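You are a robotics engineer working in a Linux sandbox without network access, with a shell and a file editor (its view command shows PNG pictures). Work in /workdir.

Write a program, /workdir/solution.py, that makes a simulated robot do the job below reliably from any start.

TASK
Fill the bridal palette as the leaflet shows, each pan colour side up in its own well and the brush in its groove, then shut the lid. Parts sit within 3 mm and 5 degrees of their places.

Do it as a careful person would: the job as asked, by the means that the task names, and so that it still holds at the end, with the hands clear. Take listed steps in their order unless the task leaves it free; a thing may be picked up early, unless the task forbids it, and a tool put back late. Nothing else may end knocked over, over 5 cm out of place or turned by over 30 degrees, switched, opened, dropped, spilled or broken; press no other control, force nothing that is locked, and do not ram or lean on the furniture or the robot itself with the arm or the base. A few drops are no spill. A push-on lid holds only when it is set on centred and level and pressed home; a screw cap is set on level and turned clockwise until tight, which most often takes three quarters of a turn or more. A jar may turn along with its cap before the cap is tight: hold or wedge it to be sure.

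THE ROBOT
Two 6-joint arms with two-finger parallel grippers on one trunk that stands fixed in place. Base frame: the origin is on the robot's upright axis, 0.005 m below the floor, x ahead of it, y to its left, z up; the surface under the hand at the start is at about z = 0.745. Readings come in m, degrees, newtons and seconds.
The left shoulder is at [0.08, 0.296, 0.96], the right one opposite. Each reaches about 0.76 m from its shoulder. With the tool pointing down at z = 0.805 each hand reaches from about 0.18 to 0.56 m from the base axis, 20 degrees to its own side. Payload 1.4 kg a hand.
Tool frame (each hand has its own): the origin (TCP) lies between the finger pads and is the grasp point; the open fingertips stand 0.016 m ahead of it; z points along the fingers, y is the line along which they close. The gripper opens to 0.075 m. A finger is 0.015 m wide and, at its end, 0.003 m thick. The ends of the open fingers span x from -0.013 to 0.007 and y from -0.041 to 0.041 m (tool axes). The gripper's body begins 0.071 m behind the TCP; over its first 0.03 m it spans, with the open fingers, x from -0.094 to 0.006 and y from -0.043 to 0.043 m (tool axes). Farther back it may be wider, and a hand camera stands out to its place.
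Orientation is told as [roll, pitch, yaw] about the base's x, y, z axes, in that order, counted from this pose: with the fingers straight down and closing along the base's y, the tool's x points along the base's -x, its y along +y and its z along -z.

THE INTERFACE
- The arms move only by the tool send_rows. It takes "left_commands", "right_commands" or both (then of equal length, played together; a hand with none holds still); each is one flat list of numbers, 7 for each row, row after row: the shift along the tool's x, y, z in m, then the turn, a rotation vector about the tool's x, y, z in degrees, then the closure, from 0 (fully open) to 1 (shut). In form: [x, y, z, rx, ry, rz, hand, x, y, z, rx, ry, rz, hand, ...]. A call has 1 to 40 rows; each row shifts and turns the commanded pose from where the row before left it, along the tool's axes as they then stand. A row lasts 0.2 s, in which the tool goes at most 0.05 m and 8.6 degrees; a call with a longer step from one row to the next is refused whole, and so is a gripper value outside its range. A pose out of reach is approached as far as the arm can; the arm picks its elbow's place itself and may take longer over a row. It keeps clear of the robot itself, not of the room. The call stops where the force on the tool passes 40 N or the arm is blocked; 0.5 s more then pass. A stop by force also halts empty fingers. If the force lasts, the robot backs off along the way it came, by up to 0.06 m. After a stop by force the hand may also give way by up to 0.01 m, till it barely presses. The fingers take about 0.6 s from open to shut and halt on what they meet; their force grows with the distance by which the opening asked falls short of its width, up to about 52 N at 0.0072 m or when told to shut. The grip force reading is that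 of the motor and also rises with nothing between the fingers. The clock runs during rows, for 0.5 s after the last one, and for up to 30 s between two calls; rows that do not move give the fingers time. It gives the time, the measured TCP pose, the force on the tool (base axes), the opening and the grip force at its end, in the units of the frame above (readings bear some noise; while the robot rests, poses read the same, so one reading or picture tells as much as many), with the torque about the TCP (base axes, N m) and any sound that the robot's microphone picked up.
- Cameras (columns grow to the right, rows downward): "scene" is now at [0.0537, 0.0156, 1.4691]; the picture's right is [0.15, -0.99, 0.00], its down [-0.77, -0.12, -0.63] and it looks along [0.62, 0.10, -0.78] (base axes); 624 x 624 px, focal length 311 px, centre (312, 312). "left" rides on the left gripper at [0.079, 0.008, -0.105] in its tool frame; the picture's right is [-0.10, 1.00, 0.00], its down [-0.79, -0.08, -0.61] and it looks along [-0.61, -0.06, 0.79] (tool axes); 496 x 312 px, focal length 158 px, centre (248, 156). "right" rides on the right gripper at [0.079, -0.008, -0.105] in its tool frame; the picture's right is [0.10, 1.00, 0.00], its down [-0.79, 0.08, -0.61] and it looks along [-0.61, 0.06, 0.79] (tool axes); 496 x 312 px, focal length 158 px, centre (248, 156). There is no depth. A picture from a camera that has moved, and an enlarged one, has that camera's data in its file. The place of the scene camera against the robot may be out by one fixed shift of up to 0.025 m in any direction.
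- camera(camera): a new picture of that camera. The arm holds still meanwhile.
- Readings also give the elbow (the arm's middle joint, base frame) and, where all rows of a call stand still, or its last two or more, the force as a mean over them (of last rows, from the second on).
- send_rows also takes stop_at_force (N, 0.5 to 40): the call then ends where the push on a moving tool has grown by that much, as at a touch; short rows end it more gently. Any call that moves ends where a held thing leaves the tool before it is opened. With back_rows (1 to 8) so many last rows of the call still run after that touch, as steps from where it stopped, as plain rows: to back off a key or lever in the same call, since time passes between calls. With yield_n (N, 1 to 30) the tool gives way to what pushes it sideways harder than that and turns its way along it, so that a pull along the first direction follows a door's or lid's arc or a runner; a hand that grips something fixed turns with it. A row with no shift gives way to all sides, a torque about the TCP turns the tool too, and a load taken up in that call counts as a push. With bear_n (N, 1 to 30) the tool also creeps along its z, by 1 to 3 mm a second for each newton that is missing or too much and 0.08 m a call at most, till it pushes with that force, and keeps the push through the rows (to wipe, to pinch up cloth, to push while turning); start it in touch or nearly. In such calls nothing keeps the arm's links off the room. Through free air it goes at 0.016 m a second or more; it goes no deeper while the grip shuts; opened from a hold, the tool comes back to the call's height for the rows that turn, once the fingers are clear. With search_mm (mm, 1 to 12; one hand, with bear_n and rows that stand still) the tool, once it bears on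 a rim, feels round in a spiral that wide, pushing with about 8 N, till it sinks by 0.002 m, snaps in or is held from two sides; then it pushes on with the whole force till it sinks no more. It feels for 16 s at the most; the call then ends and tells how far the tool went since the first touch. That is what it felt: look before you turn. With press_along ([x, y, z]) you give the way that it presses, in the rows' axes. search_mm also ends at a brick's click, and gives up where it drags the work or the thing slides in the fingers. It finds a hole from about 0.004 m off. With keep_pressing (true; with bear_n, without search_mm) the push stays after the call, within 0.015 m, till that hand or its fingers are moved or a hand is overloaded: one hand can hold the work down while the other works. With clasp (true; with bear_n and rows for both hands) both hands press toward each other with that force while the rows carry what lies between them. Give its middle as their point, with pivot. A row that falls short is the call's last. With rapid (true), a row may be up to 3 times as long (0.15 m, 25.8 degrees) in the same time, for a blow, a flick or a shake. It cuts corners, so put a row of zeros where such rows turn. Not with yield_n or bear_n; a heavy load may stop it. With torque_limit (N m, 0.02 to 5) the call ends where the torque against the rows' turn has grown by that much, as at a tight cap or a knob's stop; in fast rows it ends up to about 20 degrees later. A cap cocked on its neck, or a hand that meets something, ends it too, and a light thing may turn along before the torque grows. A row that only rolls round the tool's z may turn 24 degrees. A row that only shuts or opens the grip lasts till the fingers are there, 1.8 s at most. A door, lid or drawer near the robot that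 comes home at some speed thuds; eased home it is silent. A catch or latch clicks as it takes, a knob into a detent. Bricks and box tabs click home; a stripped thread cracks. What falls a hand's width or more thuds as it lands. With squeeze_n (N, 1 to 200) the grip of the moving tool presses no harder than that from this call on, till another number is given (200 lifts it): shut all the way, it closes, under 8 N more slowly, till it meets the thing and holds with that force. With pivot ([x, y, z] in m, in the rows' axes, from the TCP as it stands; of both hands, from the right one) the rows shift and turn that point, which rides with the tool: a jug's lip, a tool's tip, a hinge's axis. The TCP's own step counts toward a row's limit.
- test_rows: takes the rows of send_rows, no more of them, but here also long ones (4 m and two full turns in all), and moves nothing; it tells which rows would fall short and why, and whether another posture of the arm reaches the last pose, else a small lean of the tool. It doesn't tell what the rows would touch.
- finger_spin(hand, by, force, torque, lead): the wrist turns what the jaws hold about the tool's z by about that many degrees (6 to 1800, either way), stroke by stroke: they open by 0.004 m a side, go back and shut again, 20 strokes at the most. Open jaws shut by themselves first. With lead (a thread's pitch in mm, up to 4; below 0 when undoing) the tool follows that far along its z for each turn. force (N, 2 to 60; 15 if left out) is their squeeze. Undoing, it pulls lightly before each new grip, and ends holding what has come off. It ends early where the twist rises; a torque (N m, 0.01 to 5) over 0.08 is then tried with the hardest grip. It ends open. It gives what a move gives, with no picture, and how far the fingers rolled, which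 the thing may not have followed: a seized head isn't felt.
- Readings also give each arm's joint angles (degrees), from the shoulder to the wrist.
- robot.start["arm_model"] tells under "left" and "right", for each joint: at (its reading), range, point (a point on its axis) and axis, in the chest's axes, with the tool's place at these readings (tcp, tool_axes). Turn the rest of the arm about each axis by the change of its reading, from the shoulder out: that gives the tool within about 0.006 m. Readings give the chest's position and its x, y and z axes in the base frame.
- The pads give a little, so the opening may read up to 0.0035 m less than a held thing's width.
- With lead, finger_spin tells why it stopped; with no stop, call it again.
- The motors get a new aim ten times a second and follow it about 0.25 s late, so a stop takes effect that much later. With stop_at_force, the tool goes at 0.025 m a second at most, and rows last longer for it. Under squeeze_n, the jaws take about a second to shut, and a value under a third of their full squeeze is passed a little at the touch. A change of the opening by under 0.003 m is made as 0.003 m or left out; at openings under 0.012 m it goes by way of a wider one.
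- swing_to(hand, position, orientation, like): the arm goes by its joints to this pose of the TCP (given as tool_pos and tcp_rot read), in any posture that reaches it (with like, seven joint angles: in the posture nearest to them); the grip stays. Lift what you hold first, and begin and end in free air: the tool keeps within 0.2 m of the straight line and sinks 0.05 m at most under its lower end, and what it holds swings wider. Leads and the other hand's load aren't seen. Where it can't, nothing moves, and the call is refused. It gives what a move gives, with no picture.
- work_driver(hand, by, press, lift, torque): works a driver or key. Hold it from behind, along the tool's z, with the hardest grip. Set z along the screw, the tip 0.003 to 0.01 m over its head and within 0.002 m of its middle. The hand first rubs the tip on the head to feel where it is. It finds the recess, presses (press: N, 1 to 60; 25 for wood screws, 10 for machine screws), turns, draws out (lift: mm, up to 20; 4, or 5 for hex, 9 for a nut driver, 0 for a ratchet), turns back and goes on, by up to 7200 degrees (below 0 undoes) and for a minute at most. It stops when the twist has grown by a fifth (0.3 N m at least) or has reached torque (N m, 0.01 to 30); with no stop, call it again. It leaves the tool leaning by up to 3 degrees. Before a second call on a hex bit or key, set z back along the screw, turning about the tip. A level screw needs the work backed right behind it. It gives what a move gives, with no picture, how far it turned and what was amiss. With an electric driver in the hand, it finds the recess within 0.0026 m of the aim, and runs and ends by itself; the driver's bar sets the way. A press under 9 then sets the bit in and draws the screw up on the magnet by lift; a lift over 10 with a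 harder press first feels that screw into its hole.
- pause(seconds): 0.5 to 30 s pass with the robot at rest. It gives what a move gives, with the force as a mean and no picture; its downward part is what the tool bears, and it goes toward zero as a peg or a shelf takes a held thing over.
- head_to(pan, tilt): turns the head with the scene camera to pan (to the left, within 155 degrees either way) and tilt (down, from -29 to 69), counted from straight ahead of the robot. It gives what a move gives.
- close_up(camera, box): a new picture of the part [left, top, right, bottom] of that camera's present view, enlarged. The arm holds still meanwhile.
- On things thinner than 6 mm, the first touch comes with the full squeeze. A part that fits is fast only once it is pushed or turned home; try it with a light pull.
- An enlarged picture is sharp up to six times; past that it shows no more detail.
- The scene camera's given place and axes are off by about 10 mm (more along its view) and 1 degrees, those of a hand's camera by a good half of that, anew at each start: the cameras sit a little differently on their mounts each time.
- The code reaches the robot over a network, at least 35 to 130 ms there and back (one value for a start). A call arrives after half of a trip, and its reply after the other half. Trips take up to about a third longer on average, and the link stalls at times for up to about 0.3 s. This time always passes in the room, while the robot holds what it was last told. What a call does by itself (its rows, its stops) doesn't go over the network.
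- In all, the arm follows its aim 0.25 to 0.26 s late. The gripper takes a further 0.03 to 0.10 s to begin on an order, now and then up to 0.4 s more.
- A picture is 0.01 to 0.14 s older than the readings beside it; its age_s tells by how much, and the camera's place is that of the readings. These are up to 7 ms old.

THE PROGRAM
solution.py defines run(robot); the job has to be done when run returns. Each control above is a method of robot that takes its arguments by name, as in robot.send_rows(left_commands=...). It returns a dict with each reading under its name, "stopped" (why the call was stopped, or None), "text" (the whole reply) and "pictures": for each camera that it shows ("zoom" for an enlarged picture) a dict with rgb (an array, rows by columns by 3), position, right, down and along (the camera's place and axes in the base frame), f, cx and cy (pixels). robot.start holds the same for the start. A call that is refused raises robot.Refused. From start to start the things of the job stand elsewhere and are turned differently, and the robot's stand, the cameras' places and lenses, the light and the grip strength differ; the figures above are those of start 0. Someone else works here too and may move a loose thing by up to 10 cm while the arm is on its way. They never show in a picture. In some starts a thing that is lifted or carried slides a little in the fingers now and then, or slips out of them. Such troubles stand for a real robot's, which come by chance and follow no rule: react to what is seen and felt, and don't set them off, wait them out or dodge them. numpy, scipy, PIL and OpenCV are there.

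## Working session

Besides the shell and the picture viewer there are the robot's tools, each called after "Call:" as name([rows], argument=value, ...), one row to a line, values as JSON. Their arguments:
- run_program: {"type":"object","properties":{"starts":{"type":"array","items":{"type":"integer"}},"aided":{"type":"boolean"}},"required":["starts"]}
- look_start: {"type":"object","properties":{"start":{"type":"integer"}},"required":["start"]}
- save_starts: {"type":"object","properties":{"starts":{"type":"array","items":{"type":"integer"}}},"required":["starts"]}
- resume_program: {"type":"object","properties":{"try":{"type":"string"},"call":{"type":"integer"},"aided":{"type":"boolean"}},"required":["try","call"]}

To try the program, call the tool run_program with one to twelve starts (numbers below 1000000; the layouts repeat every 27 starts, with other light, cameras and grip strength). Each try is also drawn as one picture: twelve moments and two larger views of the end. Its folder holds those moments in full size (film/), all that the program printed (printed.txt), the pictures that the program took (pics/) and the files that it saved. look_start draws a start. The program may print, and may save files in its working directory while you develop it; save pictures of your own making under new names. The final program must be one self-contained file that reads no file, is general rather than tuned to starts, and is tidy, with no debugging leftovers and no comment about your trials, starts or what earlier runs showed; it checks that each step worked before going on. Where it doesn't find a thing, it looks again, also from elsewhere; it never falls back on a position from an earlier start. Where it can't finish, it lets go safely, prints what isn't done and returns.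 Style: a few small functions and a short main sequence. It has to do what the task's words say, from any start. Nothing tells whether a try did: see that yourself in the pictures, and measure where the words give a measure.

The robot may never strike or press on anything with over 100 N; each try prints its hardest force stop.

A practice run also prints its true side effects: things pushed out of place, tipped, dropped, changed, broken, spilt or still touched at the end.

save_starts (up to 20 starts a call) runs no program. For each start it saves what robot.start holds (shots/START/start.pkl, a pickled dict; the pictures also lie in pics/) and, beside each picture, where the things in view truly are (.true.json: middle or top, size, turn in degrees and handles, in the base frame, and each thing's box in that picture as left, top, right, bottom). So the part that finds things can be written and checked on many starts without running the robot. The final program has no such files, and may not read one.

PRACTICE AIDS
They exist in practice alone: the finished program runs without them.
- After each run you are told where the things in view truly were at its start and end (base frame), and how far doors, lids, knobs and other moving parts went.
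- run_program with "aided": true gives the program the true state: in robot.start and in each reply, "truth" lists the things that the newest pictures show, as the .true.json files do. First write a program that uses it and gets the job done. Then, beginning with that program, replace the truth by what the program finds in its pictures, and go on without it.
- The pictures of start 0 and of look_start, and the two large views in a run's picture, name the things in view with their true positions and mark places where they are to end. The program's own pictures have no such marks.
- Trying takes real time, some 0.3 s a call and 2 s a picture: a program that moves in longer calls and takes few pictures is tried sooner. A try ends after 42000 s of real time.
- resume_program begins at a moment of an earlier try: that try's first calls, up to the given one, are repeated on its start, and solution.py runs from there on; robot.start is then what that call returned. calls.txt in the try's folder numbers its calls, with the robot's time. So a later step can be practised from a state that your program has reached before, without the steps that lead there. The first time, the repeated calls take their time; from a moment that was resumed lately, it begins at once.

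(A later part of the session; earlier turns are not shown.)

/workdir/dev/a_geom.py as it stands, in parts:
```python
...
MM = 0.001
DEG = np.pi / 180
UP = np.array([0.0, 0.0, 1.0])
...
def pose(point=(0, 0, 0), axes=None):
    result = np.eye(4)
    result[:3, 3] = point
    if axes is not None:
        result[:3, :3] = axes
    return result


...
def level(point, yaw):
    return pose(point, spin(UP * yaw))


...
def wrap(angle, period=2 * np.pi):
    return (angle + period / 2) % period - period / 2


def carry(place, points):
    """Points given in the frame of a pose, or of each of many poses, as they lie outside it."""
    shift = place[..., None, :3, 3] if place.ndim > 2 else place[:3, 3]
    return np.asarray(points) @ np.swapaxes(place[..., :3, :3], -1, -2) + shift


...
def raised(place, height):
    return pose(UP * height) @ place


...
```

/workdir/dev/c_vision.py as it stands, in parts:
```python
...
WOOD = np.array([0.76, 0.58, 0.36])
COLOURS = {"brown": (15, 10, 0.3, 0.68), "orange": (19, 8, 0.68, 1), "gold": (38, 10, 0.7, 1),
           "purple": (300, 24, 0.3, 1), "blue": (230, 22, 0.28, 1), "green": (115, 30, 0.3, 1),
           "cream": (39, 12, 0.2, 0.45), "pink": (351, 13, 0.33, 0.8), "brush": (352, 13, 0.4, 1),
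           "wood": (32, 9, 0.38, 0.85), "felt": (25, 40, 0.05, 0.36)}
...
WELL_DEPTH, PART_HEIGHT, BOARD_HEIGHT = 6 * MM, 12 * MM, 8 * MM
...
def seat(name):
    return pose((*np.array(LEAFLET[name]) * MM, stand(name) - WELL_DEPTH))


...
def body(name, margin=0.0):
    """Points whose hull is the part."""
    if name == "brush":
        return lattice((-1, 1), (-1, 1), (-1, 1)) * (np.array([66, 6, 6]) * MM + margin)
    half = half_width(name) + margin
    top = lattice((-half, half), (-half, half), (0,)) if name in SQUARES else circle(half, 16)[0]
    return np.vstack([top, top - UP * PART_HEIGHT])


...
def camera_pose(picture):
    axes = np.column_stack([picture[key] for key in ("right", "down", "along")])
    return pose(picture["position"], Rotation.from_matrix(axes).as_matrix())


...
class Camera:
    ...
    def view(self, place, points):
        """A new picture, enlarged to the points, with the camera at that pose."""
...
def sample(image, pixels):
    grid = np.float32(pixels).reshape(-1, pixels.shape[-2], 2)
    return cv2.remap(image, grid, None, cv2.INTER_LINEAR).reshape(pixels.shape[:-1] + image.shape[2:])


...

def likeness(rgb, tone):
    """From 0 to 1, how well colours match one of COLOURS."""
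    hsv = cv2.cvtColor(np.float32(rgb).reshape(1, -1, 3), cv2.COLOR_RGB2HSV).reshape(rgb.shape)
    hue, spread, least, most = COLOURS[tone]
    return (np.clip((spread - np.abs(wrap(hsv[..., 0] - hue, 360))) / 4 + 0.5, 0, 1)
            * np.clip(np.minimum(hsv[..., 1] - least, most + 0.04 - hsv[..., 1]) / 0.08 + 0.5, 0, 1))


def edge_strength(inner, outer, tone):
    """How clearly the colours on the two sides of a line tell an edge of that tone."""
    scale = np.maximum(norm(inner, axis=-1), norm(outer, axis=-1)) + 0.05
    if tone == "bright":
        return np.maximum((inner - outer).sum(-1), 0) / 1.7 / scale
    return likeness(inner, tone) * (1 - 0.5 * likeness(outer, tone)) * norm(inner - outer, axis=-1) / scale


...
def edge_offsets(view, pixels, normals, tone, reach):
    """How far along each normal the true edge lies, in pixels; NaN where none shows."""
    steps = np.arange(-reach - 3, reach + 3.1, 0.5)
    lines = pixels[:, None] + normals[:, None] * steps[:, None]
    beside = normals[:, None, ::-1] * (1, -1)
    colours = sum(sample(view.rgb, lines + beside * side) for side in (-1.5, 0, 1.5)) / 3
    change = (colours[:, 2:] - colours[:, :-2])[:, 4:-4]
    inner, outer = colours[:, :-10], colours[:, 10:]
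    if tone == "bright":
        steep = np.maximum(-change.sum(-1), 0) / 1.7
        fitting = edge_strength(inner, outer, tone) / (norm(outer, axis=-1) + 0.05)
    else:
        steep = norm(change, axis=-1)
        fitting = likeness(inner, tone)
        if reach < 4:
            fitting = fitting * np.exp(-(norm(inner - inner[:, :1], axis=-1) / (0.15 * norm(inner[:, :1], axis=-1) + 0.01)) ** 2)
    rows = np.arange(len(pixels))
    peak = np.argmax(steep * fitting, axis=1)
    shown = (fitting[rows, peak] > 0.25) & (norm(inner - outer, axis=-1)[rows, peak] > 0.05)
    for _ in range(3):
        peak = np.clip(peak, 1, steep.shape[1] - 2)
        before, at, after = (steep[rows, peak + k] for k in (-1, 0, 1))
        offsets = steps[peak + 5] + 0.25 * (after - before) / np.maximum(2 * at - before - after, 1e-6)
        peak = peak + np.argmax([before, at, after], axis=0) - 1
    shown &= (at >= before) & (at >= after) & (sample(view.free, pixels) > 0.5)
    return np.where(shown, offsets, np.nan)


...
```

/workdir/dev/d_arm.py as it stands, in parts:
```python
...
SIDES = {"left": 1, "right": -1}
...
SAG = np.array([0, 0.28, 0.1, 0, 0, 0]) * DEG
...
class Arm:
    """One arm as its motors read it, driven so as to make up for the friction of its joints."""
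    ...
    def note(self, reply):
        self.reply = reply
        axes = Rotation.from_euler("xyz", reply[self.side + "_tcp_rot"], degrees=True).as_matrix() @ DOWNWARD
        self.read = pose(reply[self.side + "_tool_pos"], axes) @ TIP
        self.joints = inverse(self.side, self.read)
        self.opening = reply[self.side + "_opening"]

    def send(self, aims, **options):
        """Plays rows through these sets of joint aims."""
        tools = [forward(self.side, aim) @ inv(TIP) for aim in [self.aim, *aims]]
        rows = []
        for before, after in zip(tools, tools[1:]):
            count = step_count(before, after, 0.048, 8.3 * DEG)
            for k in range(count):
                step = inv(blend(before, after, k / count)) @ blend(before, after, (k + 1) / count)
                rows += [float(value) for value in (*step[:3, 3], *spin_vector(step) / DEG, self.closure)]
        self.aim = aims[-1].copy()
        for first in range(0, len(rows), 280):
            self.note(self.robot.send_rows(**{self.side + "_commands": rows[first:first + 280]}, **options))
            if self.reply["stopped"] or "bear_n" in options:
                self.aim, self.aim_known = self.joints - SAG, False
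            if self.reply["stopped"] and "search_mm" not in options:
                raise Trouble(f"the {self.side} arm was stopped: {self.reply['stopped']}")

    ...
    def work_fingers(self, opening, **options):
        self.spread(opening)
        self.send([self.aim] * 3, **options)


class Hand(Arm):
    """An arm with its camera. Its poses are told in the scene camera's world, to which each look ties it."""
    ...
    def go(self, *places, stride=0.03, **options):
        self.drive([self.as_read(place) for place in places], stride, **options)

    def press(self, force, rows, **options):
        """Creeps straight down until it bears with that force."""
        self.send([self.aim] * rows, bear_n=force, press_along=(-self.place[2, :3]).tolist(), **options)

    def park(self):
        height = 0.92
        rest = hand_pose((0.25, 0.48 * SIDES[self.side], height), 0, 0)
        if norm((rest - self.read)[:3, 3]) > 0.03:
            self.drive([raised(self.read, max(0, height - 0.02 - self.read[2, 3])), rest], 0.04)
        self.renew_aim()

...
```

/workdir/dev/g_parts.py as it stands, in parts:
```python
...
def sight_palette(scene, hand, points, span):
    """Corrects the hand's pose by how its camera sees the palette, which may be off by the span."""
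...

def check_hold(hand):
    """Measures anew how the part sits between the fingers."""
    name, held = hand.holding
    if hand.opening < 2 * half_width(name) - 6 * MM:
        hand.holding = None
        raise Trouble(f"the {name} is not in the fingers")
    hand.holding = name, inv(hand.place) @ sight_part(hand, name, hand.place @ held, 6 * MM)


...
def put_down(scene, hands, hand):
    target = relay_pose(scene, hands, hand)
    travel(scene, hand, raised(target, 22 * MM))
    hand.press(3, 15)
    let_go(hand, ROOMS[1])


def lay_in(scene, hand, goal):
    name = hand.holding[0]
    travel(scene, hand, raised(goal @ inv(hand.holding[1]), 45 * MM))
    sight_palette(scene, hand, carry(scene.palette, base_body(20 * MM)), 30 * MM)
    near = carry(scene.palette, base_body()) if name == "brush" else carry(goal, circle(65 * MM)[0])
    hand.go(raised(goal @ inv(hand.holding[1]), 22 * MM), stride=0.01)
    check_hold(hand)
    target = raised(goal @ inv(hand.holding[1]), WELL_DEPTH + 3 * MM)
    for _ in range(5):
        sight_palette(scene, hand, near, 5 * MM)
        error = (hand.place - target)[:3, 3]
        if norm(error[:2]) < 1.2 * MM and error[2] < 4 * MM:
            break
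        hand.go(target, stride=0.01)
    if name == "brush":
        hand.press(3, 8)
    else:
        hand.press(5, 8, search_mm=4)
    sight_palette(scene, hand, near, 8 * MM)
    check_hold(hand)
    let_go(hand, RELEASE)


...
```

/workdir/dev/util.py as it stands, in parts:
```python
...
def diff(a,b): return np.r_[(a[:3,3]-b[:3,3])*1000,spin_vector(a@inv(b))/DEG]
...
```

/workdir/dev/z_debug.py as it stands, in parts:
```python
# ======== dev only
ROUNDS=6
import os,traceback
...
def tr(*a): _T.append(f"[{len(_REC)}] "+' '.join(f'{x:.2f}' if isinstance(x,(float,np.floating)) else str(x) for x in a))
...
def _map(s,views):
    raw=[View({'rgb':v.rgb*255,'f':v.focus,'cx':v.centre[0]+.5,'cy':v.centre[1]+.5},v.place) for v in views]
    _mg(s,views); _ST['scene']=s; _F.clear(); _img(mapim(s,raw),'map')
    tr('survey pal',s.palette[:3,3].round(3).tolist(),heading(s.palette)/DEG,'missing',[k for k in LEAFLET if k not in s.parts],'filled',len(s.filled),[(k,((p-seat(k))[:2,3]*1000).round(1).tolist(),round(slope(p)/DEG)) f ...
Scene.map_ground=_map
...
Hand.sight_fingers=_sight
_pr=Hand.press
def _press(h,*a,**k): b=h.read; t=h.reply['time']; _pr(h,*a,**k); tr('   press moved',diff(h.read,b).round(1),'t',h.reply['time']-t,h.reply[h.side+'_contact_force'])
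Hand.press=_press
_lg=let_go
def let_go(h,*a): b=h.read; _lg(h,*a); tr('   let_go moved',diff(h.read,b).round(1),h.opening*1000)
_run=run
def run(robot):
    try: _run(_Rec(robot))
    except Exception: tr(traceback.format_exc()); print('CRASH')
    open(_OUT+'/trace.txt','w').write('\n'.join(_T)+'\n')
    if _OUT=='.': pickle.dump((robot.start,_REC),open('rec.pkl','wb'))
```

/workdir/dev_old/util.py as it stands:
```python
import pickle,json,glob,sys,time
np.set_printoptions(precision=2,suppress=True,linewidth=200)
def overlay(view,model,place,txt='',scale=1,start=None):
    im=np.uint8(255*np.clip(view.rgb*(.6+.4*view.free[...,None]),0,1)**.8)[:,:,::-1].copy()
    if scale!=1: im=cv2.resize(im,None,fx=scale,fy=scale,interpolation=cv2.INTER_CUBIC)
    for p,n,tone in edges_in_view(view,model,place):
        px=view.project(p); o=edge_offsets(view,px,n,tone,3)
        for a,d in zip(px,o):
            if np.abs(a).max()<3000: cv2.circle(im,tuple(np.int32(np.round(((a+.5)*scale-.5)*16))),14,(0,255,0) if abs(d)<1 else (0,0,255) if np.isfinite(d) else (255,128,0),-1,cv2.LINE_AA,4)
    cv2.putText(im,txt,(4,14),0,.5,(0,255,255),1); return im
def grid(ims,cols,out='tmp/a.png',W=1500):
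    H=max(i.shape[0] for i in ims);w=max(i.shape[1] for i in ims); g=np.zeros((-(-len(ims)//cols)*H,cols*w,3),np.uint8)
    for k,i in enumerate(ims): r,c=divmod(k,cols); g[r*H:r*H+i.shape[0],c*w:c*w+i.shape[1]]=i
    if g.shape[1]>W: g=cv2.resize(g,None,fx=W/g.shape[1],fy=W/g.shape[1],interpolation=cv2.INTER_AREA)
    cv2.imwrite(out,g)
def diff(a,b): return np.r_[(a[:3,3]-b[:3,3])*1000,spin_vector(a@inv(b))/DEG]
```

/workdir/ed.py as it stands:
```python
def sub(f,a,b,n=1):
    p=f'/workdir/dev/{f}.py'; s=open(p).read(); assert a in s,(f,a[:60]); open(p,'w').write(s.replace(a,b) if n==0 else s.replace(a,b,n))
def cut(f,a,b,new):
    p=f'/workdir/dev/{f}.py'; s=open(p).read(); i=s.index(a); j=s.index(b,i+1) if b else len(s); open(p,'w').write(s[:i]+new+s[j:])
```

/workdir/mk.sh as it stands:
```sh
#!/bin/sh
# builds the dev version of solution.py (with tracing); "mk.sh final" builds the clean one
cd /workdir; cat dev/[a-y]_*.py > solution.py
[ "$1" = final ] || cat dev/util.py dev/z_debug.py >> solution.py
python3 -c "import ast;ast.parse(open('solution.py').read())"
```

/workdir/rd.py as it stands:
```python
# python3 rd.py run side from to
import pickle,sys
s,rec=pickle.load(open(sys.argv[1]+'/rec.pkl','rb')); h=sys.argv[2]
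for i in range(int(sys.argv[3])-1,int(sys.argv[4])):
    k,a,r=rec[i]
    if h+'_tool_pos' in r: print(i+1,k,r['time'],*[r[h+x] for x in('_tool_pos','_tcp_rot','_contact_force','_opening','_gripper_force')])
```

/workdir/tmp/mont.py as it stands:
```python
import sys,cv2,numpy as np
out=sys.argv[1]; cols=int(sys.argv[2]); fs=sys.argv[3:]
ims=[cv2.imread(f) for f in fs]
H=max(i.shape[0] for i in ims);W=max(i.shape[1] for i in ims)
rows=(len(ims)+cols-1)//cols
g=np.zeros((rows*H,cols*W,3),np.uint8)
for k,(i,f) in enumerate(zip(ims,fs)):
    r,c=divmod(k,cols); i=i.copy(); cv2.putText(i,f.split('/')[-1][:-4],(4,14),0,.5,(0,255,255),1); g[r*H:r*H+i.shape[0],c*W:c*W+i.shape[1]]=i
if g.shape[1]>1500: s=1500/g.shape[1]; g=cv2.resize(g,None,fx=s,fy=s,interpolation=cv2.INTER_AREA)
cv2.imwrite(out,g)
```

Call:
run_program(starts=[0], aided=true)

```text
start 0: the program ran to its end; ended at 186 s after 112 calls; force stops 0; side effects: pl gold is still touched; picture: runs/010_start0/film.png
truly, at the start (base frame, m): bridal palette middle [0.478, 0.057, 0.753], turned -78.0 degrees; eyeshadow pan middle [0.494, -0.151, 0.759], turned 118.0 degrees; eyeshadow pan middle [0.377, 0.271, 0.759], turned -7.0 degrees; eyeshadow pan middle [0.489, -0.086, 0.759], turned 84.0 degrees; eyeshadow pan middle [0.417, 0.196, 0.759], turned 32.0 degrees; eyeshadow pan middle [0.535, 0.327, 0.759], turned -83.0 degrees; eyeshadow pan middle [0.448, 0.319, 0.759], turned 84.0 degrees; blusher pan middle [0.529, 0.23, 0.759], turned 84.0 degrees; highlighter pan middle [0.574, -0.149, 0.759], turned -55.0 degrees; eyeshadow brush middle [0.658, -0.27, 0.751], turned 9.0 degrees; pan board middle [0.466, 0.274, 0.749], turned -83.0 degrees; palette lid middle [0.6, 0.083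, 0.803], turned to 135.0 degrees (shut 0.0, open 135.0); brush board middle [0.52, -0.173, 0.755], turned -83.0 degrees
truly, at the end (base frame, m): bridal palette middle [0.397, 0.02, 0.753], turned -90.0 degrees; eyeshadow pan middle [0.432, 0.092, 0.786], turned 128.0 degrees; eyeshadow pan middle [0.434, 0.05, 0.761], turned -57.0 degrees; eyeshadow pan middle [0.434, 0.009, 0.761], turned 21.0 degrees; eyeshadow pan middle [0.417, 0.196, 0.759], turned 32.0 degrees; eyeshadow pan middle [0.535, 0.327, 0.759], turned -83.0 degrees; eyeshadow pan middle [0.448, 0.319, 0.759], turned 84.0 degrees; blusher pan middle [0.529, 0.23, 0.759], turned 84.0 degrees; highlighter pan middle [0.574, -0.149, 0.759], turned -55.0 degrees; eyeshadow brush middle [0.658, -0.27, 0.751], turned 9.0 degrees; palette lid middle [0.521, 0.021, 0.803], turned to 135.0 degrees (shut 0.0, open 135.0); pan board middle [0.466, 0.274, 0.749], turned -83.0 degrees; brush board middle [0.52, -0.173, 0.755], turned -83.0 degrees; palette leaflet middle [0.731, 0.13, 0.877], turned -81.0 degrees
truly, parts that move: palette lid turns from 0 (shut) to 135 (open) degrees: 135 at the start, 135 to 135 on the way, 135 at the end
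```

```bash
cd /workdir && cat runs/010_start0/trace.txt
```

```text
[3] mount left [ 2.36 -0.09  1.65]
[6] mount right [7.55 1.98 0.73]
[9] survey pal [0.47, 0.055, 0.774] -77.73 missing [] filled 0 []
[9] DRAW to [0.37, 0.019] -90.00 via [0.42, 0.043] -85.91
[9]   travel left [0.455, 0.083, 0.838] yaw 12 lean 0 strain 0.76
[11]    pal q 0.86 corr [-8.9 -1.4 16.  -2.3  0.2  3.2] 
[13]    pal q 0.83 corr [-0.5  0.4 -0.4  0.2 -0.2  0.4] 
[18]    let_go moved [-6.3 -1.1 49.7  0.1  0.8 -0.6] 62.90
[22] survey pal [0.388, 0.018, 0.774] -88.56 missing [] filled 0 []
[22] PART brown
[22]   travel right [0.481, -0.096, 0.841] yaw 79 lean 34 strain 0.20
[24]    part q 0.75 corr [  4.4   5.3 -18.4   4.2  -1.9  -0.2] tilt 1.6 tip [-5.85 -8.35 81.35]
[26]    part q 0.84 corr [ 1.5 -0.4  0.8  0.  -0.1  0. ] tilt 1.5 tip [-3.53 -0.52 17.58]
[28]    part q 0.80 corr [ 1.8 -2.   0.2 -0.  -0.1  0. ] tilt 1.4 tip [-3.02 -2.46 -7.06]
[31]    part q 0.93 corr [-3.1  0.1  0.1 -0.   0.  -0. ] tilt 1.5 tip [-0.7  -3.79 -9.78]
[31]    hold 30.90 [-8.13  0.33 -6.65] part-seat [102.27  49.57  23.91] tilt 1.5 yaw -2.7
[31]  lay_in
[31]   travel right [0.423, 0.005, 0.815] yaw 31 lean 30 strain 0.01
[33]    pal q 0.92 corr [-3.2 -3.6 -0.4 -0.3  0.2  1.9] part-seat [ 4.41 -6.94 40.98] tilt 1.0 yaw 42.1
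[35]    part q 0.99 corr [ 0.1  0.  -0.  -0.   0.  -0. ] tilt 0.4 tip [-3.15 -2.25 -9.75]
[35]    hold 30.90 [-8.17  0.31 -6.58] part-seat [-0.48 -1.7  21.3 ] tilt 0.4 yaw 40.2
[36]    pal q 0.78 corr [ 0.  -0.5 -0.6  0.2 -0.1  0.1] part-seat [ 0.03 -1.7  20.71] tilt 0.3 yaw 40.3
[38]    pal q 0.82 corr [-0.1  0.3  0.2 -0.  -0.  -0. ] part-seat [ 1.63 -2.11  6.89] tilt 0.3 yaw 39.8
[40]    pal q 0.75 corr [-1.2  1.5 -0.2 -0.  -0.2  0.1] part-seat [ 0.02 -0.91  8.07] tilt 0.1 yaw 39.9
[41]   reply None | 
[41]    press moved [-2.3  1.2 -3.3  3.2 -4.6 -0.1] t 17.90 [-3.1, -6.1, 8.7]
[42]    pal q 0.83 corr [ 3.  -0.2  0.8  0.4  0.1  0. ] part-seat [-0.4  -1.04  5.86] tilt 5.7 yaw 39.8
[43]    part q 0.89 corr [0.  0.  0.  0.  0.1 0. ] tilt 5.6 tip [ -2.36  -1.58 -10.12]
[43]    hold 30.90 [-8.2   0.3  -6.58] part-seat [-0.41 -1.01  5.88] tilt 5.6 yaw 39.8
[45]    let_go moved [-18.8  -7.9  16.5  -4.1   5.    1.1] 36.00
[50] survey pal [0.387, 0.017, 0.774] -88.60 missing [] filled 1 [('brown', [-0.4, -0.1], 1)]
[50] PART orange
[50]   travel left [0.36, 0.267, 0.841] yaw 1 lean 15 strain 0.02
[52]    part q 1.00 corr [ 4.2  5.  -1.1 -5.9 -0.2 -0.2] tilt 1.0 tip [-8.24 -6.19 63.3 ]
[54]    part q 1.00 corr [-0.2 -0.1 -0.8 -0.   0.3  0. ] tilt 1.2 tip [-7.1  -0.05 17.11]
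[56]    part q 0.97 corr [ 0.3 -1.1  0.1  0.2 -0.   0. ] tilt 1.2 tip [-8.26  0.48 -8.19]
[59]    part q 0.72 corr [ 0.2  0.8 -0.3  0.   0.  -0. ] tilt 0.8 tip [-9.11  0.14 -9.33]
[59]    hold 30.90 [-11.09  -0.29  -6.85] part-seat [-221.32  -50.12   26.72] tilt 0.8 yaw -0.5
[59]  lay_in
[59]   travel left [0.418, 0.054, 0.816] yaw -48 lean 15 strain 0.03
[61]    pal q 0.94 corr [ 1.5  5.7 -2.  -0.4 -1.8 -0.1] part-seat [-3.96 -1.42 43.8 ] tilt 1.5 yaw 39.4
[63]    part q 0.79 corr [ 0.7 -0.8 -1.2  1.   0.7  0.1] tilt 0.9 tip [-6.4   7.63 -8.31]
[63]    hold 30.90 [-11.78  -0.33  -5.42] part-seat [ 2.43  0.35 21.18] tilt 0.9 yaw 40.2
[64]    pal q 0.69 corr [ 0.3  0.7 -0.2  0.1 -0.1  0.1] part-seat [ 1.7   0.63 21.02] tilt 0.8 yaw 40.3
[66]    pal q 0.69 corr [-1.2 -2.1  0.2  0.1 -0.  -0.2] part-seat [ 1.54 -1.79  9.01] tilt 0.1 yaw 39.9
[68]    pal q 0.68 corr [-0.   0.1  0.1  0.1  0.1 -0. ] part-seat [ 0.95 -0.68  8.94] tilt 0.1 yaw 39.9
[69]   reply None | 
[69]    press moved [ 0.5 -1.3 -3.9 -0.9  0.  -0.1] t 18.20 [1.9, -2.0, 9.8]
[70]    pal q 0.68 corr [ 0.7  1.   0.3 -0.1  0.1  0.1] part-seat [1.14 0.56 5.39] tilt 1.0 yaw 39.9
[71]    part q 0.91 corr [ 0.  -0.1 -0.  -0.1 -0.   0. ] tilt 1.1 tip [-6.32  7.48 -8.54]
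[71]    hold 30.90 [-11.83  -0.33  -5.36] part-seat [1.19 0.6  5.35] tilt 1.1 yaw 40.0
[73]    let_go moved [-5.2  5.1 29.5  0.7  0.8 -0.2] 36.00
[79] survey pal [0.388, 0.017, 0.774] -89.05 missing [] filled 2 [('orange', [0.3, -0.3], 0)]
[79] PART gold
[79]   travel right [0.482, -0.153, 0.841] yaw 12 lean 23 strain 0.01
[81]    part q 0.86 corr [ 0.7 -0.8 -1.5 -3.8  1.6  0.4] tilt 0.6 tip [-6.56  2.28 63.04]
[83]    part q 0.39 corr None None
[83] TROUBLE the gold is not where it was
[88] survey pal [0.388, 0.017, 0.774] -89.07 missing [] filled 2 [('orange', [0.3, -0.3], 0)]
[88] PART gold
[88]   travel right [0.482, -0.153, 0.841] yaw 12 lean 23 strain 0.01
[90]    part q 0.58 corr [ 6.8  2.5 -5.8 -7.5  5.7  0.2] tilt 6.5 tip [-13.17  -1.84  67.63]
[92]    part q 0.70 corr [-9.4 -2.3  6.9  4.6 -3.7 -0.2] tilt 1.2 tip [ 3.85 -0.76 12.12]
[94]    part q 0.90 corr [ 2.7 -1.3 -0.4 -0.8  1.   0. ] tilt 2.2 tip [-6.73 -2.59 -4.36]
[96]    part q 0.66 corr [-1.6  0.9  0.3  0.6 -1.1  0. ] tilt 1.1 tip [-3.22 -2.62 -6.87]
[99]    part q 0.81 corr [ 1.6  0.4 -1.3 -0.8  0.9  0.1] tilt 2.1 tip [-4.13 -4.1  -5.19]
[99]    hold 30.90 [-7.32  0.4  -2.67] part-seat [242.97  60.32  23.51] tilt 2.1 yaw 0.7
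[99]  lay_in
[99]   travel right [0.422, 0.085, 0.82] yaw 51 lean 24 strain 0.05
[101]    pal q 0.89 corr [-0.5 -1.5 -3.3 -0.5 -0.8 -0.6] part-seat [ 2.45 -1.46 42.33] tilt 0.8 yaw 9.6
[103]    part q 0.35 corr None None
[103]    hold 30.90 [-7.32  0.4  -2.67] part-seat [ 1.23  0.37 21.29] tilt 0.3 yaw 10.0
[103] TROUBLE the gold is not where it was
[108] survey pal [0.388, 0.017, 0.774] -89.07 missing ['gold'] filled 2 [('orange', [0.3, -0.3], 0)]
[108] PART gold
[108]  lay_in
[108]   travel right [0.422, 0.085, 0.82] yaw 51 lean 24 strain 0.06
[110]    pal q 0.92 corr [-0.  -0.1 -0.1  0.2 -0.   0.2] part-seat [-1.74 -0.57 46.57] tilt 0.2 yaw 10.5
[112]    part q 0.28 corr None None
[112]    hold 30.90 [-7.32  0.4  -2.67] part-seat [ 1.62  1.57 23.65] tilt 0.1 yaw 9.6
[112] TROUBLE the gold is not where it was
```

```bash
cd /workdir && rm -f tmp/a.png; cd runs/010_start0; python3 ../../tmp/mont.py ../../tmp/a.png 3 d028* d031* d042* d056* d059* d070* d083* d090* d103*; cd ../..; python3 rd.py runs/010_start0 right 39 47; python3 - <<'E'
import pickle
s,rec=pickle.load(open('runs/010_start0/rec.pkl','rb'))
print(rec[40][2]['text'][-900:]); print([k for k in rec[40][2]])
for i in (27,30,39,41,55,58,67,69): print(i+1,[(t['centre'],t.get('tilt')) for t in rec[i][2].get('truth',[]) if t['name']=='eyeshadow pan'][:3])
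E
```

```text
39 send_rows 56.5 [0.432, 0.0088, 0.7791] [0.4, -29.8, 28.8] [-4.8, -3.7, 1.5] 0.0309 19.1
41 send_rows 74.4 [0.4283, 0.0091, 0.7754] [1.1, -35.4, 28.3] [-3.1, -6.1, 8.7] 0.0309 19.4
44 send_rows 76.1 [0.4275, 0.0111, 0.7753] [0.6, -35.5, 28.8] [-3.8, -4.2, 8.5] 0.0367 3.9
45 send_rows 78.2 [0.411, 0.0023, 0.7923] [-0.2, -29.0, 30.1] [1.8, -1.1, -3.6] 0.036 0.1
46 send_rows 82.8 [0.2541, -0.4792, 0.9486] [-3.5, 6.1, 0.6] [-2.1, 3.3, -0.5] 0.036 0.1
47 swing_to 83.5 [0.2544, -0.4789, 0.9486] [-3.5, 6.0, 0.7] [-0.6, -0.1, -0.2] 0.036 0.0
left_tcp_rot: [-0.6, 0.4, -0.3]
left_contact_force: [-2.8, -3.1, -1.8]
left_mean force: [-2.86, -3.12, -1.52]
left_torque: [0.04, 0.0, 0.02]
left_opening: 0.0629
left_gripper_force: 0.1
left_joint angles: [-36.9, 7.3, 0.0, 107.1, 66.3, 89.7, -37.2]
left_elbow: [0.1028, 0.3321, 1.2219]
right_tool_pos: [0.4283, 0.0091, 0.7754]
right_tcp_rot: [1.1, -35.4, 28.3]
right_contact_force: [-3.1, -6.1, 8.7]
right_mean force: [-0.28, 0.0, 6.8]
right_torque: [0.17, 0.06, 0.03]
right_opening: 0.0309
right_gripper_force: 19.4
right_joint angles: [41.2, 39.7, 0.0, 105.2, 0.1, 96.4, 10.6]
right_elbow: [0.202, -0.1761, 1.1629]
right joints allow a turn about the tool's z of: [110.0, -130.0]
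the right tool went since the first touch: [-0.0007, -0.0021, -0.0005]
chest position: [-0.0002, 0.0001, 0.9599]
chest axes: [[1.0, 0.0, 0.0001], [0.0, 1.0, 0.0001], [-0.0001, -0.0001, 1.0]]
head pan, tilt: [8.9, 51.3]
['stopped', 'text', 'time', 'left_tool_pos', 'left_tcp_rot', 'left_contact_force', 'left_mean force', 'left_torque', 'left_opening', 'left_gripper_force', 'left_joint angles', 'left_elbow', 'right_tool_pos', 'right_tcp_rot', 'right_contact_force', 'right_mean force', 'right_torque', 'right_opening', 'right_gripper_force', 'right_joint angles', 'right_elbow', "right joints allow a turn about the tool's z of", 'the right tool went since the first touch', 'chest position', 'chest axes', 'head pan, tilt', 'truth', 'pictures']
28 [([0.494, -0.151, 0.759], 0), ([0.377, 0.271, 0.759], 0), ([0.489, -0.091, 0.759], 0)]
31 [([0.494, -0.151, 0.759], 0), ([0.377, 0.271, 0.759], 0), ([0.485, -0.092, 0.783], 0)]
40 [([0.494, -0.151, 0.759], 0), ([0.377, 0.271, 0.759], 0), ([0.434, 0.011, 0.768], 0)]
42 [([0.494, -0.151, 0.759], 0), ([0.377, 0.271, 0.759], 0), ([0.434, 0.009, 0.767], 6)]
56 [([0.494, -0.151, 0.759], 0), ([0.377, 0.271, 0.759], 0), ([0.433, 0.009, 0.761], 0)]
59 [([0.494, -0.151, 0.759], 0), ([0.379, 0.271, 0.787], 0), ([0.433, 0.009, 0.761], 0)]
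68 [([0.494, -0.151, 0.759], 0), ([0.431, 0.05, 0.771], 1), ([0.433, 0.009, 0.761], 0)]
70 [([0.494, -0.151, 0.759], 0), ([0.432, 0.05, 0.767], 2), ([0.433, 0.009, 0.761], 0)]
```

View /workdir/tmp/a.png

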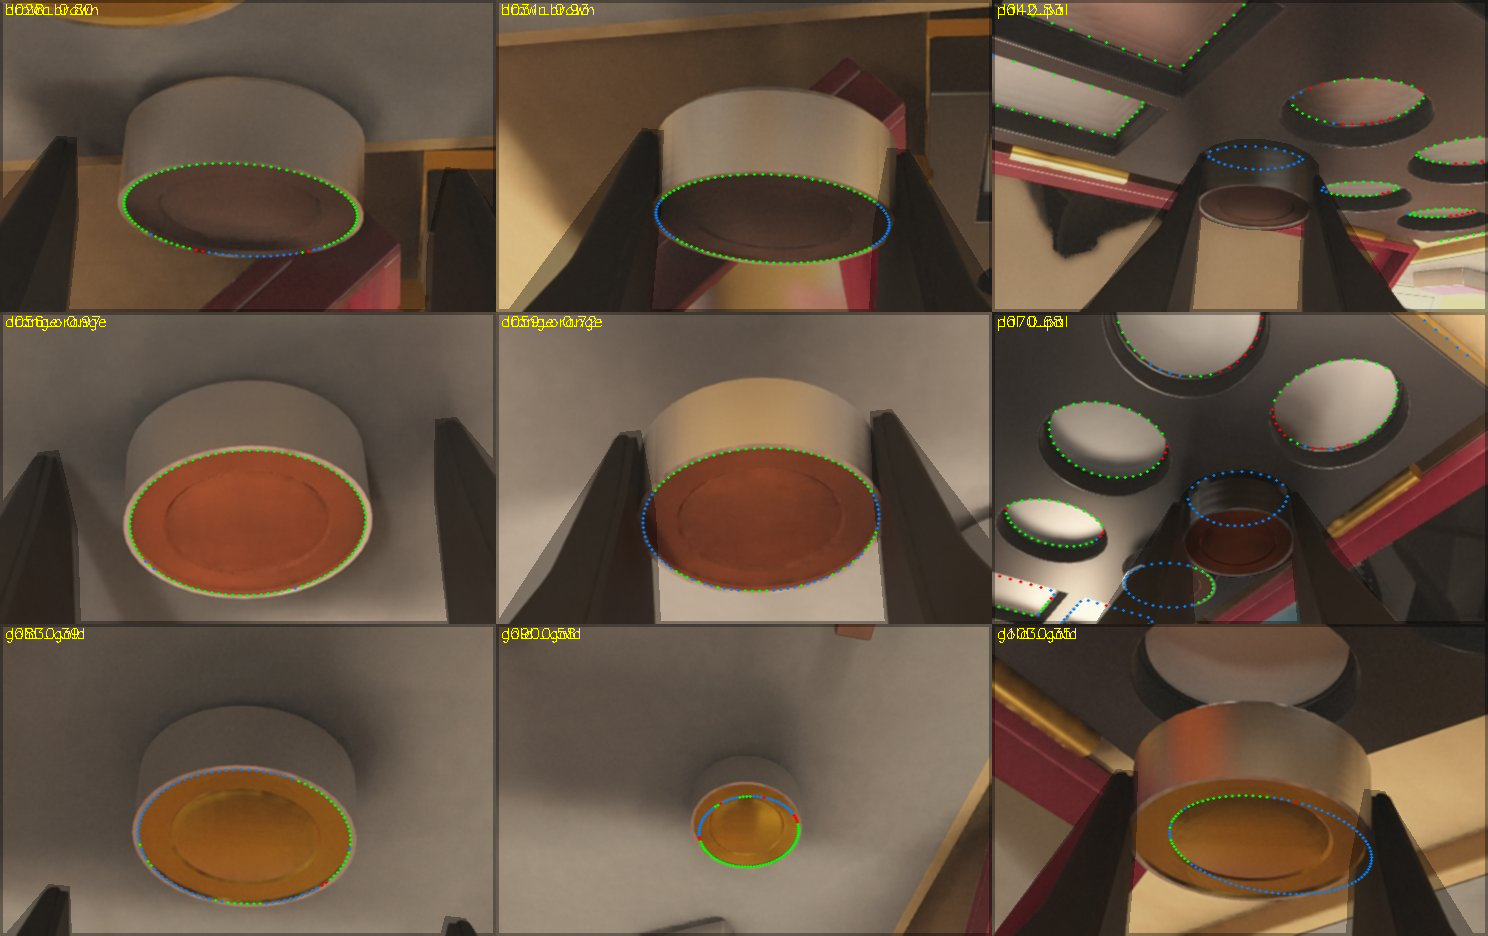

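```bash
cd /workdir && python3 - <<'E'
for f in ('a_geom','c_vision','d_arm','util'): exec(open(f'dev/{f}.py').read())
s,rec=pickle.load(open('runs/010_start0/rec.pkl','rb'))
class R: start=s
A={k:Arm(R,k) for k in SIDES}; M={k:inv(A[k].read)@camera_pose(s['pictures'][k]) for k in SIDES}
print({k:v for k,v in rec[23][2]['pictures']['zoom'].items() if k!='rgb'})
for i,(k,a,r) in enumerate(rec[:100]):
    if k=='close_up':
        c=a['camera']
        if c!='scene' and i>20 and i<72: print(i+1,'pic',diff(camera_pose(r['pictures']['zoom'])@inv(M[c]),A[c].read))
    else:
        for h in SIDES:
            b=A[h].read; q=A[h].joints; A[h].note(r)
            if h+'_commands' in a and np.abs(np.reshape(a[h+'_commands'],(-1,7))[:,:6]).max()<1e-6: print(i+1,'STILL',diff(A[h].read,b),(A[h].joints-q)/DEG)
E
```

```text
{'position': array([ 0.47, -0.22,  0.9 ]), 'right': array([-0.99,  0.11, -0.01]), 'down': array([0.03, 0.32, 0.95]), 'along': array([ 0.11,  0.94, -0.32]), 'f': 651.0, 'cx': 260.4, 'cy': 488.7, 'age_s': 0.025}
15 STILL [-3.01 -0.29  0.28 -0.32  0.76 -0.  ] [ 0.05 -0.01  0.11  0.45  0.61  0.06]
17 STILL [-5.82 -1.76 -1.33 -0.06  0.8  -0.61] [-0.46  0.04  0.39  0.18  0.52  0.13]
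24 pic [-0.08  0.29  0.51  0.09  0.04 -0.09]
26 pic [-0.25 -0.18  0.44  0.12  0.04 -0.02]
28 pic [-0.39  0.11  0.32  0.1   0.09  0.  ]
29 STILL [-0.72 -1.22 -2.6  -0.08  0.11 -0.15] [-0.09  0.16  0.36 -0.41  0.05  0.05]
31 pic [-0.07 -0.26  0.19  0.08  0.1  -0.01]
33 pic [ 0.13 -0.03  0.18  0.04 -0.03 -0.07]
35 pic [ 0.19 -0.03  0.16  0.05 -0.    0.01]
36 pic [ 0.19 -0.03  0.16  0.05 -0.    0.  ]
38 pic [-0.33 -0.1   0.33 -0.02  0.   -0.05]
40 pic [ 0.01  0.21  0.04  0.02 -0.01 -0.03]
41 STILL [-2.34  1.22 -3.35  3.19 -4.64 -0.12] [  0.61  -2.51   8.36 -11.42   0.92   0.28]
42 pic [ 0.03  0.04  0.1   0.04 -0.04 -0.08]
43 pic [ 0.03  0.03  0.1   0.05 -0.04 -0.08]
44 STILL [-0.73  1.92 -0.09 -0.31 -0.28  0.21] [ 0.41  0.13 -0.19  0.04  0.46 -0.08]
52 pic [ 0.22 -0.2   0.16  0.03 -0.07  0.05]
54 pic [ 0.19 -0.34 -0.06 -0.   -0.01  0.04]
56 pic [ 0.15 -0.23  0.13 -0.01  0.02 -0.02]
57 STILL [-0.7   0.52 -1.4   0.1  -0.01  0.12] [ 0.02  0.14  0.25 -0.38 -0.12 -0.07]
59 pic [-0.24 -0.16 -0.   -0.03 -0.07  0.07]
61 pic [-0.04 -0.49  0.21 -0.06  0.04  0.  ]
63 pic [-0.03 -0.24  0.24 -0.1  -0.02  0.06]
64 pic [ 0.09 -0.25  0.25 -0.1  -0.02  0.06]
66 pic [-0.14 -0.27  0.08 -0.11  0.02 -0.03]
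68 pic [-0.01 -0.14  0.36 -0.06  0.04  0.04]
69 STILL [ 0.5  -1.27 -3.92 -0.91  0.02 -0.06] [ 0.23  0.23  0.63 -1.35  0.81  0.08]
70 pic [ 0.15 -0.16  0.14 -0.05 -0.02  0.03]
71 pic [ 0.16 -0.1   0.15 -0.07  0.    0.12]
72 STILL [ 1.1  -0.44 -0.01 -0.12 -0.34  0.15] [-0.01 -0.06  0.16 -0.45 -0.13 -0.13]
97 STILL [ 0.67 -1.1   0.4  -0.33  0.11 -0.07] [-0.04  0.15 -0.45  0.52  0.28 -0.07]
```

```bash
cd /workdir && python3 - <<'E'
from ed import *
sub('c_vision','"gold": (38, 10, 0.7, 1)','"gold": (37, 11, 0.7, 1)')
cut('c_vision','def likeness','def edge_strength','''def likeness(rgb, tone, slack=0.0):
    """From 0 to 1, how well colours match one of COLOURS."""
    hsv = cv2.cvtColor(np.float32(rgb).reshape(1, -1, 3), cv2.COLOR_RGB2HSV).reshape(rgb.shape)
    hue, spread, least, most = COLOURS[tone]
    return (np.clip((spread - np.abs(wrap(hsv[..., 0] - hue, 360))) / 4 + 0.5 + slack, 0, 1)
            * np.clip(np.minimum(hsv[..., 1] - least, most + 0.04 - hsv[..., 1]) / 0.08 + 0.5 + slack, 0, 1))


def resemblance(rgb, own):
    """From 0 to 1, how well colours pass for a given one in more or less light."""
    ratios = np.log((rgb + 0.06) / (own + 0.06))
    return np.exp(-(ratios.mean(axis=-1) / 0.6) ** 2 - ratios.var(axis=-1) / 0.15 ** 2)


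''')
sub('c_vision','''        fitting = likeness(inner, tone)
''','''        own = np.median(colours[free if free.any() else ~free, :4], axis=(0, 1))
        fitting = resemblance(inner, own) * likeness(own, tone, 1.5)
''')
sub('c_vision','''    if tone == "bright":
        steep =''','''    free = sample(view.free, pixels) > 0.5
    if tone == "bright":
        steep =''')
sub('c_vision','(at >= after) & (sample(view.free, pixels) > 0.5)','(at >= after) & free')
sub('c_vision','return likeness(inner, tone) * (1 - 0.5','return likeness(inner, tone, 0.5) * (1 - 0.5')
sub('d_arm','''            if self.reply["stopped"] or "bear_n" in options:
                self.aim, self.aim_known = self.joints - SAG, False
            if self.reply["stopped"] and "search_mm" not in options:
''','''            if self.reply["stopped"]:
                self.aim, self.aim_known = self.joints - SAG, False
''')
sub('d_arm','''        self.spread(opening)
        self.send([self.aim] * 3, **options)''','''        """Opens or shuts the fingers, with the joints eased first so that the hand stays where it is."""
        self.trend = np.zeros(6)
        self.send([self.joints - SAG])
        self.spread(opening)
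        self.send([self.aim] * 2, **options)''')
cut('d_arm','    def press','    def park','''    def touch_down(self, target, beyond):
        """Sinks to the target, and on by no more than beyond until something bears the hand."""
        for depth in np.arange(4 * MM, beyond + 1 * MM, 4 * MM):
            self.go(raised(target, -depth), stride=0.005)
            if (self.place - target)[2, 3] + depth > 3.5 * MM:
                break

''')
sub('g_parts','    hand.press(3, 15)\n','    hand.touch_down(raised(target, 4 * MM), 24 * MM)\n')
cut('g_parts','    if name == "brush":\n        hand.press','    sight_palette(scene, hand, near, 8','''    if DROP():
        hand.go(raised(hand.place, -(error[2] + 5 * MM)), stride=0.005)
''')
sub('g_parts','target = raised(goal @ inv(hand.holding[1]), WELL_DEPTH + 3 * MM)','target = JITTER() @ raised(goal @ inv(hand.holding[1]), WELL_DEPTH + 2 * MM)')
sub('g_parts','    check_hold(hand)\n    let_go','    let_go')
cut('z_debug','_pr=Hand.press','_lg=let_go','''_rng=np.random.default_rng(3)
def DROP(): d=_rng.random()<.5; tr('   touch',d); return d
def JITTER(): return pose((*_rng.uniform(-2.5,2.5,2)*MM,0))
_NAMES='gold orange brown green blue purple pink cream brush'.split()
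def _truth(n):
    for k,a,r in _REC[::-1]:
        t=r.get('truth')
        if k=='close_up' and t: break
    else: return ''
    p=[x for x in t if x['name']=='bridal palette']
    if not p: return ''
    P=level(np.array(p[0]['centre'])+UP*.008,p[0]['yaw']*DEG)@pose((*seat(n)[:2,3],0))
    c=[(carry(inv(P),x['centre'])*1000,x['tilt']) for x in t if x['name'].endswith('w brush' if n=='brush' else ' pan')]
    if not c: return ''
    e,tl=min(c,key=lambda x:norm(x[0])); return f'TRUE {n} {e.round(1)} {tl}'
''')
sub('z_debug',"def let_go(h,*a): b=h.read;","def let_go(h,*a): _ST['last']=h.holding and h.holding[0]; b=h.read;")
sub('z_debug',"h.opening*1000)\n_run","h.opening*1000,_ST['last'] and _truth(_ST['last']))\n_run")
sub('z_debug',"items())[-1:]])","items())[-1:]],_ST.get('last') and _truth(_ST['last']))")
sub('z_debug',"def run(robot):\n","def run(robot):\n    global _rng; _rng=np.random.default_rng(int(robot.start['left_tool_pos'][0]*1e4))\n")
sub('z_debug','ROUNDS=6','ROUNDS=20')
E
./mk.sh
```

```text
(no output)
```

Call:
run_program(starts=[0,3,18,22], aided=true)

```text
start 0: the program ran to its end; ended at 401 s after 299 calls; force stops 0; side effects: pl purple is still touched; picture: runs/011_start0/film.png
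truly, at the start (base frame, m): bridal palette middle [0.478, 0.057, 0.753], turned -78.0 degrees; eyeshadow pan middle [0.494, -0.151, 0.759], turned 118.0 degrees; eyeshadow pan middle [0.377, 0.271, 0.759], turned -7.0 degrees; eyeshadow pan middle [0.489, -0.086, 0.759], turned 84.0 degrees; eyeshadow pan middle [0.417, 0.196, 0.759], turned 32.0 degrees; eyeshadow pan middle [0.535, 0.327, 0.759], turned -83.0 degrees; eyeshadow pan middle [0.448, 0.319, 0.759], turned 84.0 degrees; blusher pan middle [0.529, 0.23, 0.759], turned 84.0 degrees; highlighter pan middle [0.574, -0.149, 0.759], turned -55.0 degrees; eyeshadow brush middle [0.658, -0.27, 0.751], turned 9.0 degrees; pan board middle [0.466, 0.274, 0.749], turned -83.0 degrees; palette lid middle [0.6, 0.083, 0.803], turned to 135.0 degrees (shut 0.0, open 135.0); brush board middle [0.52, -0.173, 0.755], turned -83.0 degrees
truly, at the end (base frame, m): bridal palette middle [0.395, 0.022, 0.753], turned -89.0 degrees; eyeshadow pan middle [0.433, 0.094, 0.761], turned 166.0 degrees; eyeshadow pan middle [0.433, 0.052, 0.761], turned -53.0 degrees; eyeshadow pan middle [0.433, 0.01, 0.761], turned 56.0 degrees; eyeshadow pan middle [0.417, 0.196, 0.759], turned 32.0 degrees; eyeshadow pan middle [0.535, 0.327, 0.759], turned -83.0 degrees; eyeshadow pan middle [0.391, 0.011, 0.782], turned 36.0 degrees; blusher pan middle [0.529, 0.23, 0.759], turned 84.0 degrees; highlighter pan middle [0.574, -0.149, 0.759], turned -55.0 degrees; eyeshadow brush middle [0.658, -0.27, 0.751], turned 9.0 degrees; palette lid middle [0.519, 0.023, 0.803], turned to 135.0 degrees (shut 0.0, open 135.0); brush board middle [0.52, -0.173, 0.755], turned -83.0 degrees; pan board middle [0.466, 0.274, 0.749], turned -83.0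 degrees; palette leaflet middle [0.731, 0.13, 0.877], turned -81.0 degrees
truly, parts that move: palette lid turns from 0 (shut) to 135 (open) degrees: 135 at the start, 135 to 135 on the way, 135 at the end

start 3: the program ran to its end; ended at 479 s after 355 calls; force stops 0; side effects: pl green is still touched; picture: runs/011_start3/film.png
truly, at the start (base frame, m): bridal palette middle [0.455, -0.103, 0.74], turned -80.0 degrees; eyeshadow pan middle [0.577, -0.41, 0.746], turned 91.0 degrees; eyeshadow pan middle [0.433, 0.1, 0.746], turned 125.0 degrees; eyeshadow pan middle [0.52, -0.404, 0.746], turned 39.0 degrees; eyeshadow pan middle [0.489, 0.177, 0.746], turned 179.0 degrees; eyeshadow pan middle [0.563, 0.154, 0.746], turned 136.0 degrees; eyeshadow pan middle [0.495, 0.102, 0.746], turned -76.0 degrees; blusher pan middle [0.562, 0.069, 0.746], turned -14.0 degrees; highlighter pan middle [0.547, -0.347, 0.746], turned 2.0 degrees; eyeshadow brush middle [0.391, -0.326, 0.744], turned -48.0 degrees; pan board middle [0.489, 0.127, 0.736], turned -88.0 degrees; palette lid middle [0.577, -0.081, 0.79], turned to 135.0 degrees (shut 0.0, open 135.0); brush board middle [0.524, -0.34, 0.742], turned -86.0 degrees
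truly, at the end (base frame, m): bridal palette middle [0.366, -0.079, 0.74], turned -90.0 degrees; eyeshadow pan middle [0.404, -0.007, 0.748], turned 147.0 degrees; eyeshadow pan middle [0.404, -0.048, 0.748], turned 108.0 degrees; eyeshadow pan middle [0.404, -0.091, 0.748], turned 27.0 degrees; eyeshadow pan middle [0.363, -0.005, 0.79], turned 149.0 degrees; eyeshadow pan middle [0.362, -0.049, 0.748], turned 95.0 degrees; eyeshadow pan middle [0.361, -0.091, 0.748], turned -103.0 degrees; blusher pan middle [0.562, 0.069, 0.746], turned -14.0 degrees; highlighter pan middle [0.547, -0.347, 0.746], turned 2.0 degrees; eyeshadow brush middle [0.391, -0.326, 0.744], turned -48.0 degrees; palette lid middle [0.49, -0.079, 0.79], turned to 135.0 degrees (shut 0.0, open 135.0); pan board middle [0.489, 0.127, 0.736], turned -88.0 degrees; brush board middle [0.524, -0.34, 0.742], turned -86.0 degrees; palette leaflet middle [0.783, -0.05, 0.864], turned -93.0 degrees
truly, parts that move: palette lid turns from 0 (shut) to 135 (open) degrees: 135 at the start, 135 to 135 on the way, 135 at the end

start 18: the program ran to its end; ended at 100 s after 138 calls; force stops 0; side effects: none; picture: runs/011_start18/film.png
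truly, at the start (base frame, m): bridal palette middle [0.514, 0.031, 0.751], turned -96.0 degrees; eyeshadow pan middle [0.636, -0.285, 0.755], turned -101.0 degrees; eyeshadow pan middle [0.418, 0.311, 0.757], turned -175.0 degrees; eyeshadow pan middle [0.495, -0.284, 0.757], turned 74.0 degrees; eyeshadow pan middle [0.506, 0.258, 0.757], turned 131.0 degrees; eyeshadow pan middle [0.536, 0.319, 0.757], turned 29.0 degrees; eyeshadow pan middle [0.449, 0.246, 0.757], turned 42.0 degrees; blusher pan middle [0.572, 0.216, 0.757], turned 112.0 degrees; highlighter pan middle [0.547, -0.277, 0.757], turned -1.0 degrees; eyeshadow brush middle [0.568, -0.186, 0.756], turned 1.0 degrees; brush board middle [0.53, -0.19, 0.753], turned -87.0 degrees; pan board middle [0.512, 0.257, 0.747], turned -84.0 degrees
truly, at the end (base frame, m): bridal palette middle [0.396, 0.016, 0.751], turned -89.0 degrees; eyeshadow pan middle [0.636, -0.285, 0.755], turned -101.0 degrees; eyeshadow pan middle [0.418, 0.311, 0.757], turned -175.0 degrees; eyeshadow pan middle [0.435, 0.005, 0.759], turned 115.0 degrees; eyeshadow pan middle [0.506, 0.258, 0.757], turned 131.0 degrees; eyeshadow pan middle [0.536, 0.319, 0.757], turned 29.0 degrees; eyeshadow pan middle [0.449, 0.246, 0.757], turned 42.0 degrees; blusher pan middle [0.572, 0.216, 0.757], turned 112.0 degrees; highlighter pan middle [0.547, -0.277, 0.757], turned -1.0 degrees; eyeshadow brush middle [0.568, -0.186, 0.756], turned 1.0 degrees; pan board middle [0.512, 0.257, 0.747], turned -84.0 degrees; brush board middle [0.53, -0.19, 0.753], turned -87.0 degrees
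truly, parts that move: palette lid turns from 0 (shut) to 135 (open) degrees: 135 at the start, 135 to 135 on the way, 135 at the end

start 22: the program ran to its end; ended at 134 s after 169 calls; force stops 0; side effects: none; picture: runs/011_start22/film.png
truly, at the start (base frame, m): bridal palette middle [0.531, -0.164, 0.751], turned 109.0 degrees; eyeshadow pan middle [0.545, -0.327, 0.757], turned 167.0 degrees; eyeshadow pan middle [0.455, 0.114, 0.757], turned -163.0 degrees; eyeshadow pan middle [0.549, -0.412, 0.757], turned 136.0 degrees; eyeshadow pan middle [0.528, 0.05, 0.757], turned 131.0 degrees; eyeshadow pan middle [0.596, 0.109, 0.757], turned -88.0 degrees; eyeshadow pan middle [0.439, 0.021, 0.757], turned -58.0 degrees; blusher pan middle [0.599, 0.019, 0.757], turned -93.0 degrees; highlighter pan middle [0.677, -0.471, 0.755], turned 61.0 degrees; eyeshadow brush middle [0.451, -0.392, 0.765], turned -88.0 degrees; palette lid middle [0.414, -0.204, 0.801], turned to 135.0 degrees (shut 0.0, open 135.0); brush board middle [0.542, -0.388, 0.753], turned -88.0 degrees
truly, at the end (base frame, m): bridal palette middle [0.342, -0.1, 0.751], turned -83.0 degrees; eyeshadow pan middle [0.545, -0.327, 0.757], turned 167.0 degrees; eyeshadow pan middle [0.376, -0.066, 0.759], turned 169.0 degrees; eyeshadow pan middle [0.381, -0.107, 0.759], turned -171.0 degrees; eyeshadow pan middle [0.535, 0.065, 0.757], turned 124.0 degrees; eyeshadow pan middle [0.609, 0.116, 0.757], turned -94.0 degrees; eyeshadow pan middle [0.444, 0.045, 0.757], turned -64.0 degrees; blusher pan middle [0.603, 0.027, 0.757], turned -100.0 degrees; highlighter pan middle [0.677, -0.471, 0.755], turned 61.0 degrees; eyeshadow brush middle [0.451, -0.392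, 0.765], turned -88.0 degrees; brush board middle [0.542, -0.388, 0.753], turned -88.0 degrees
truly, parts that move: palette lid turns from 0 (shut) to 135 (open) degrees: 135 at the start, 135 to 135 on the way, 135 at the end
```

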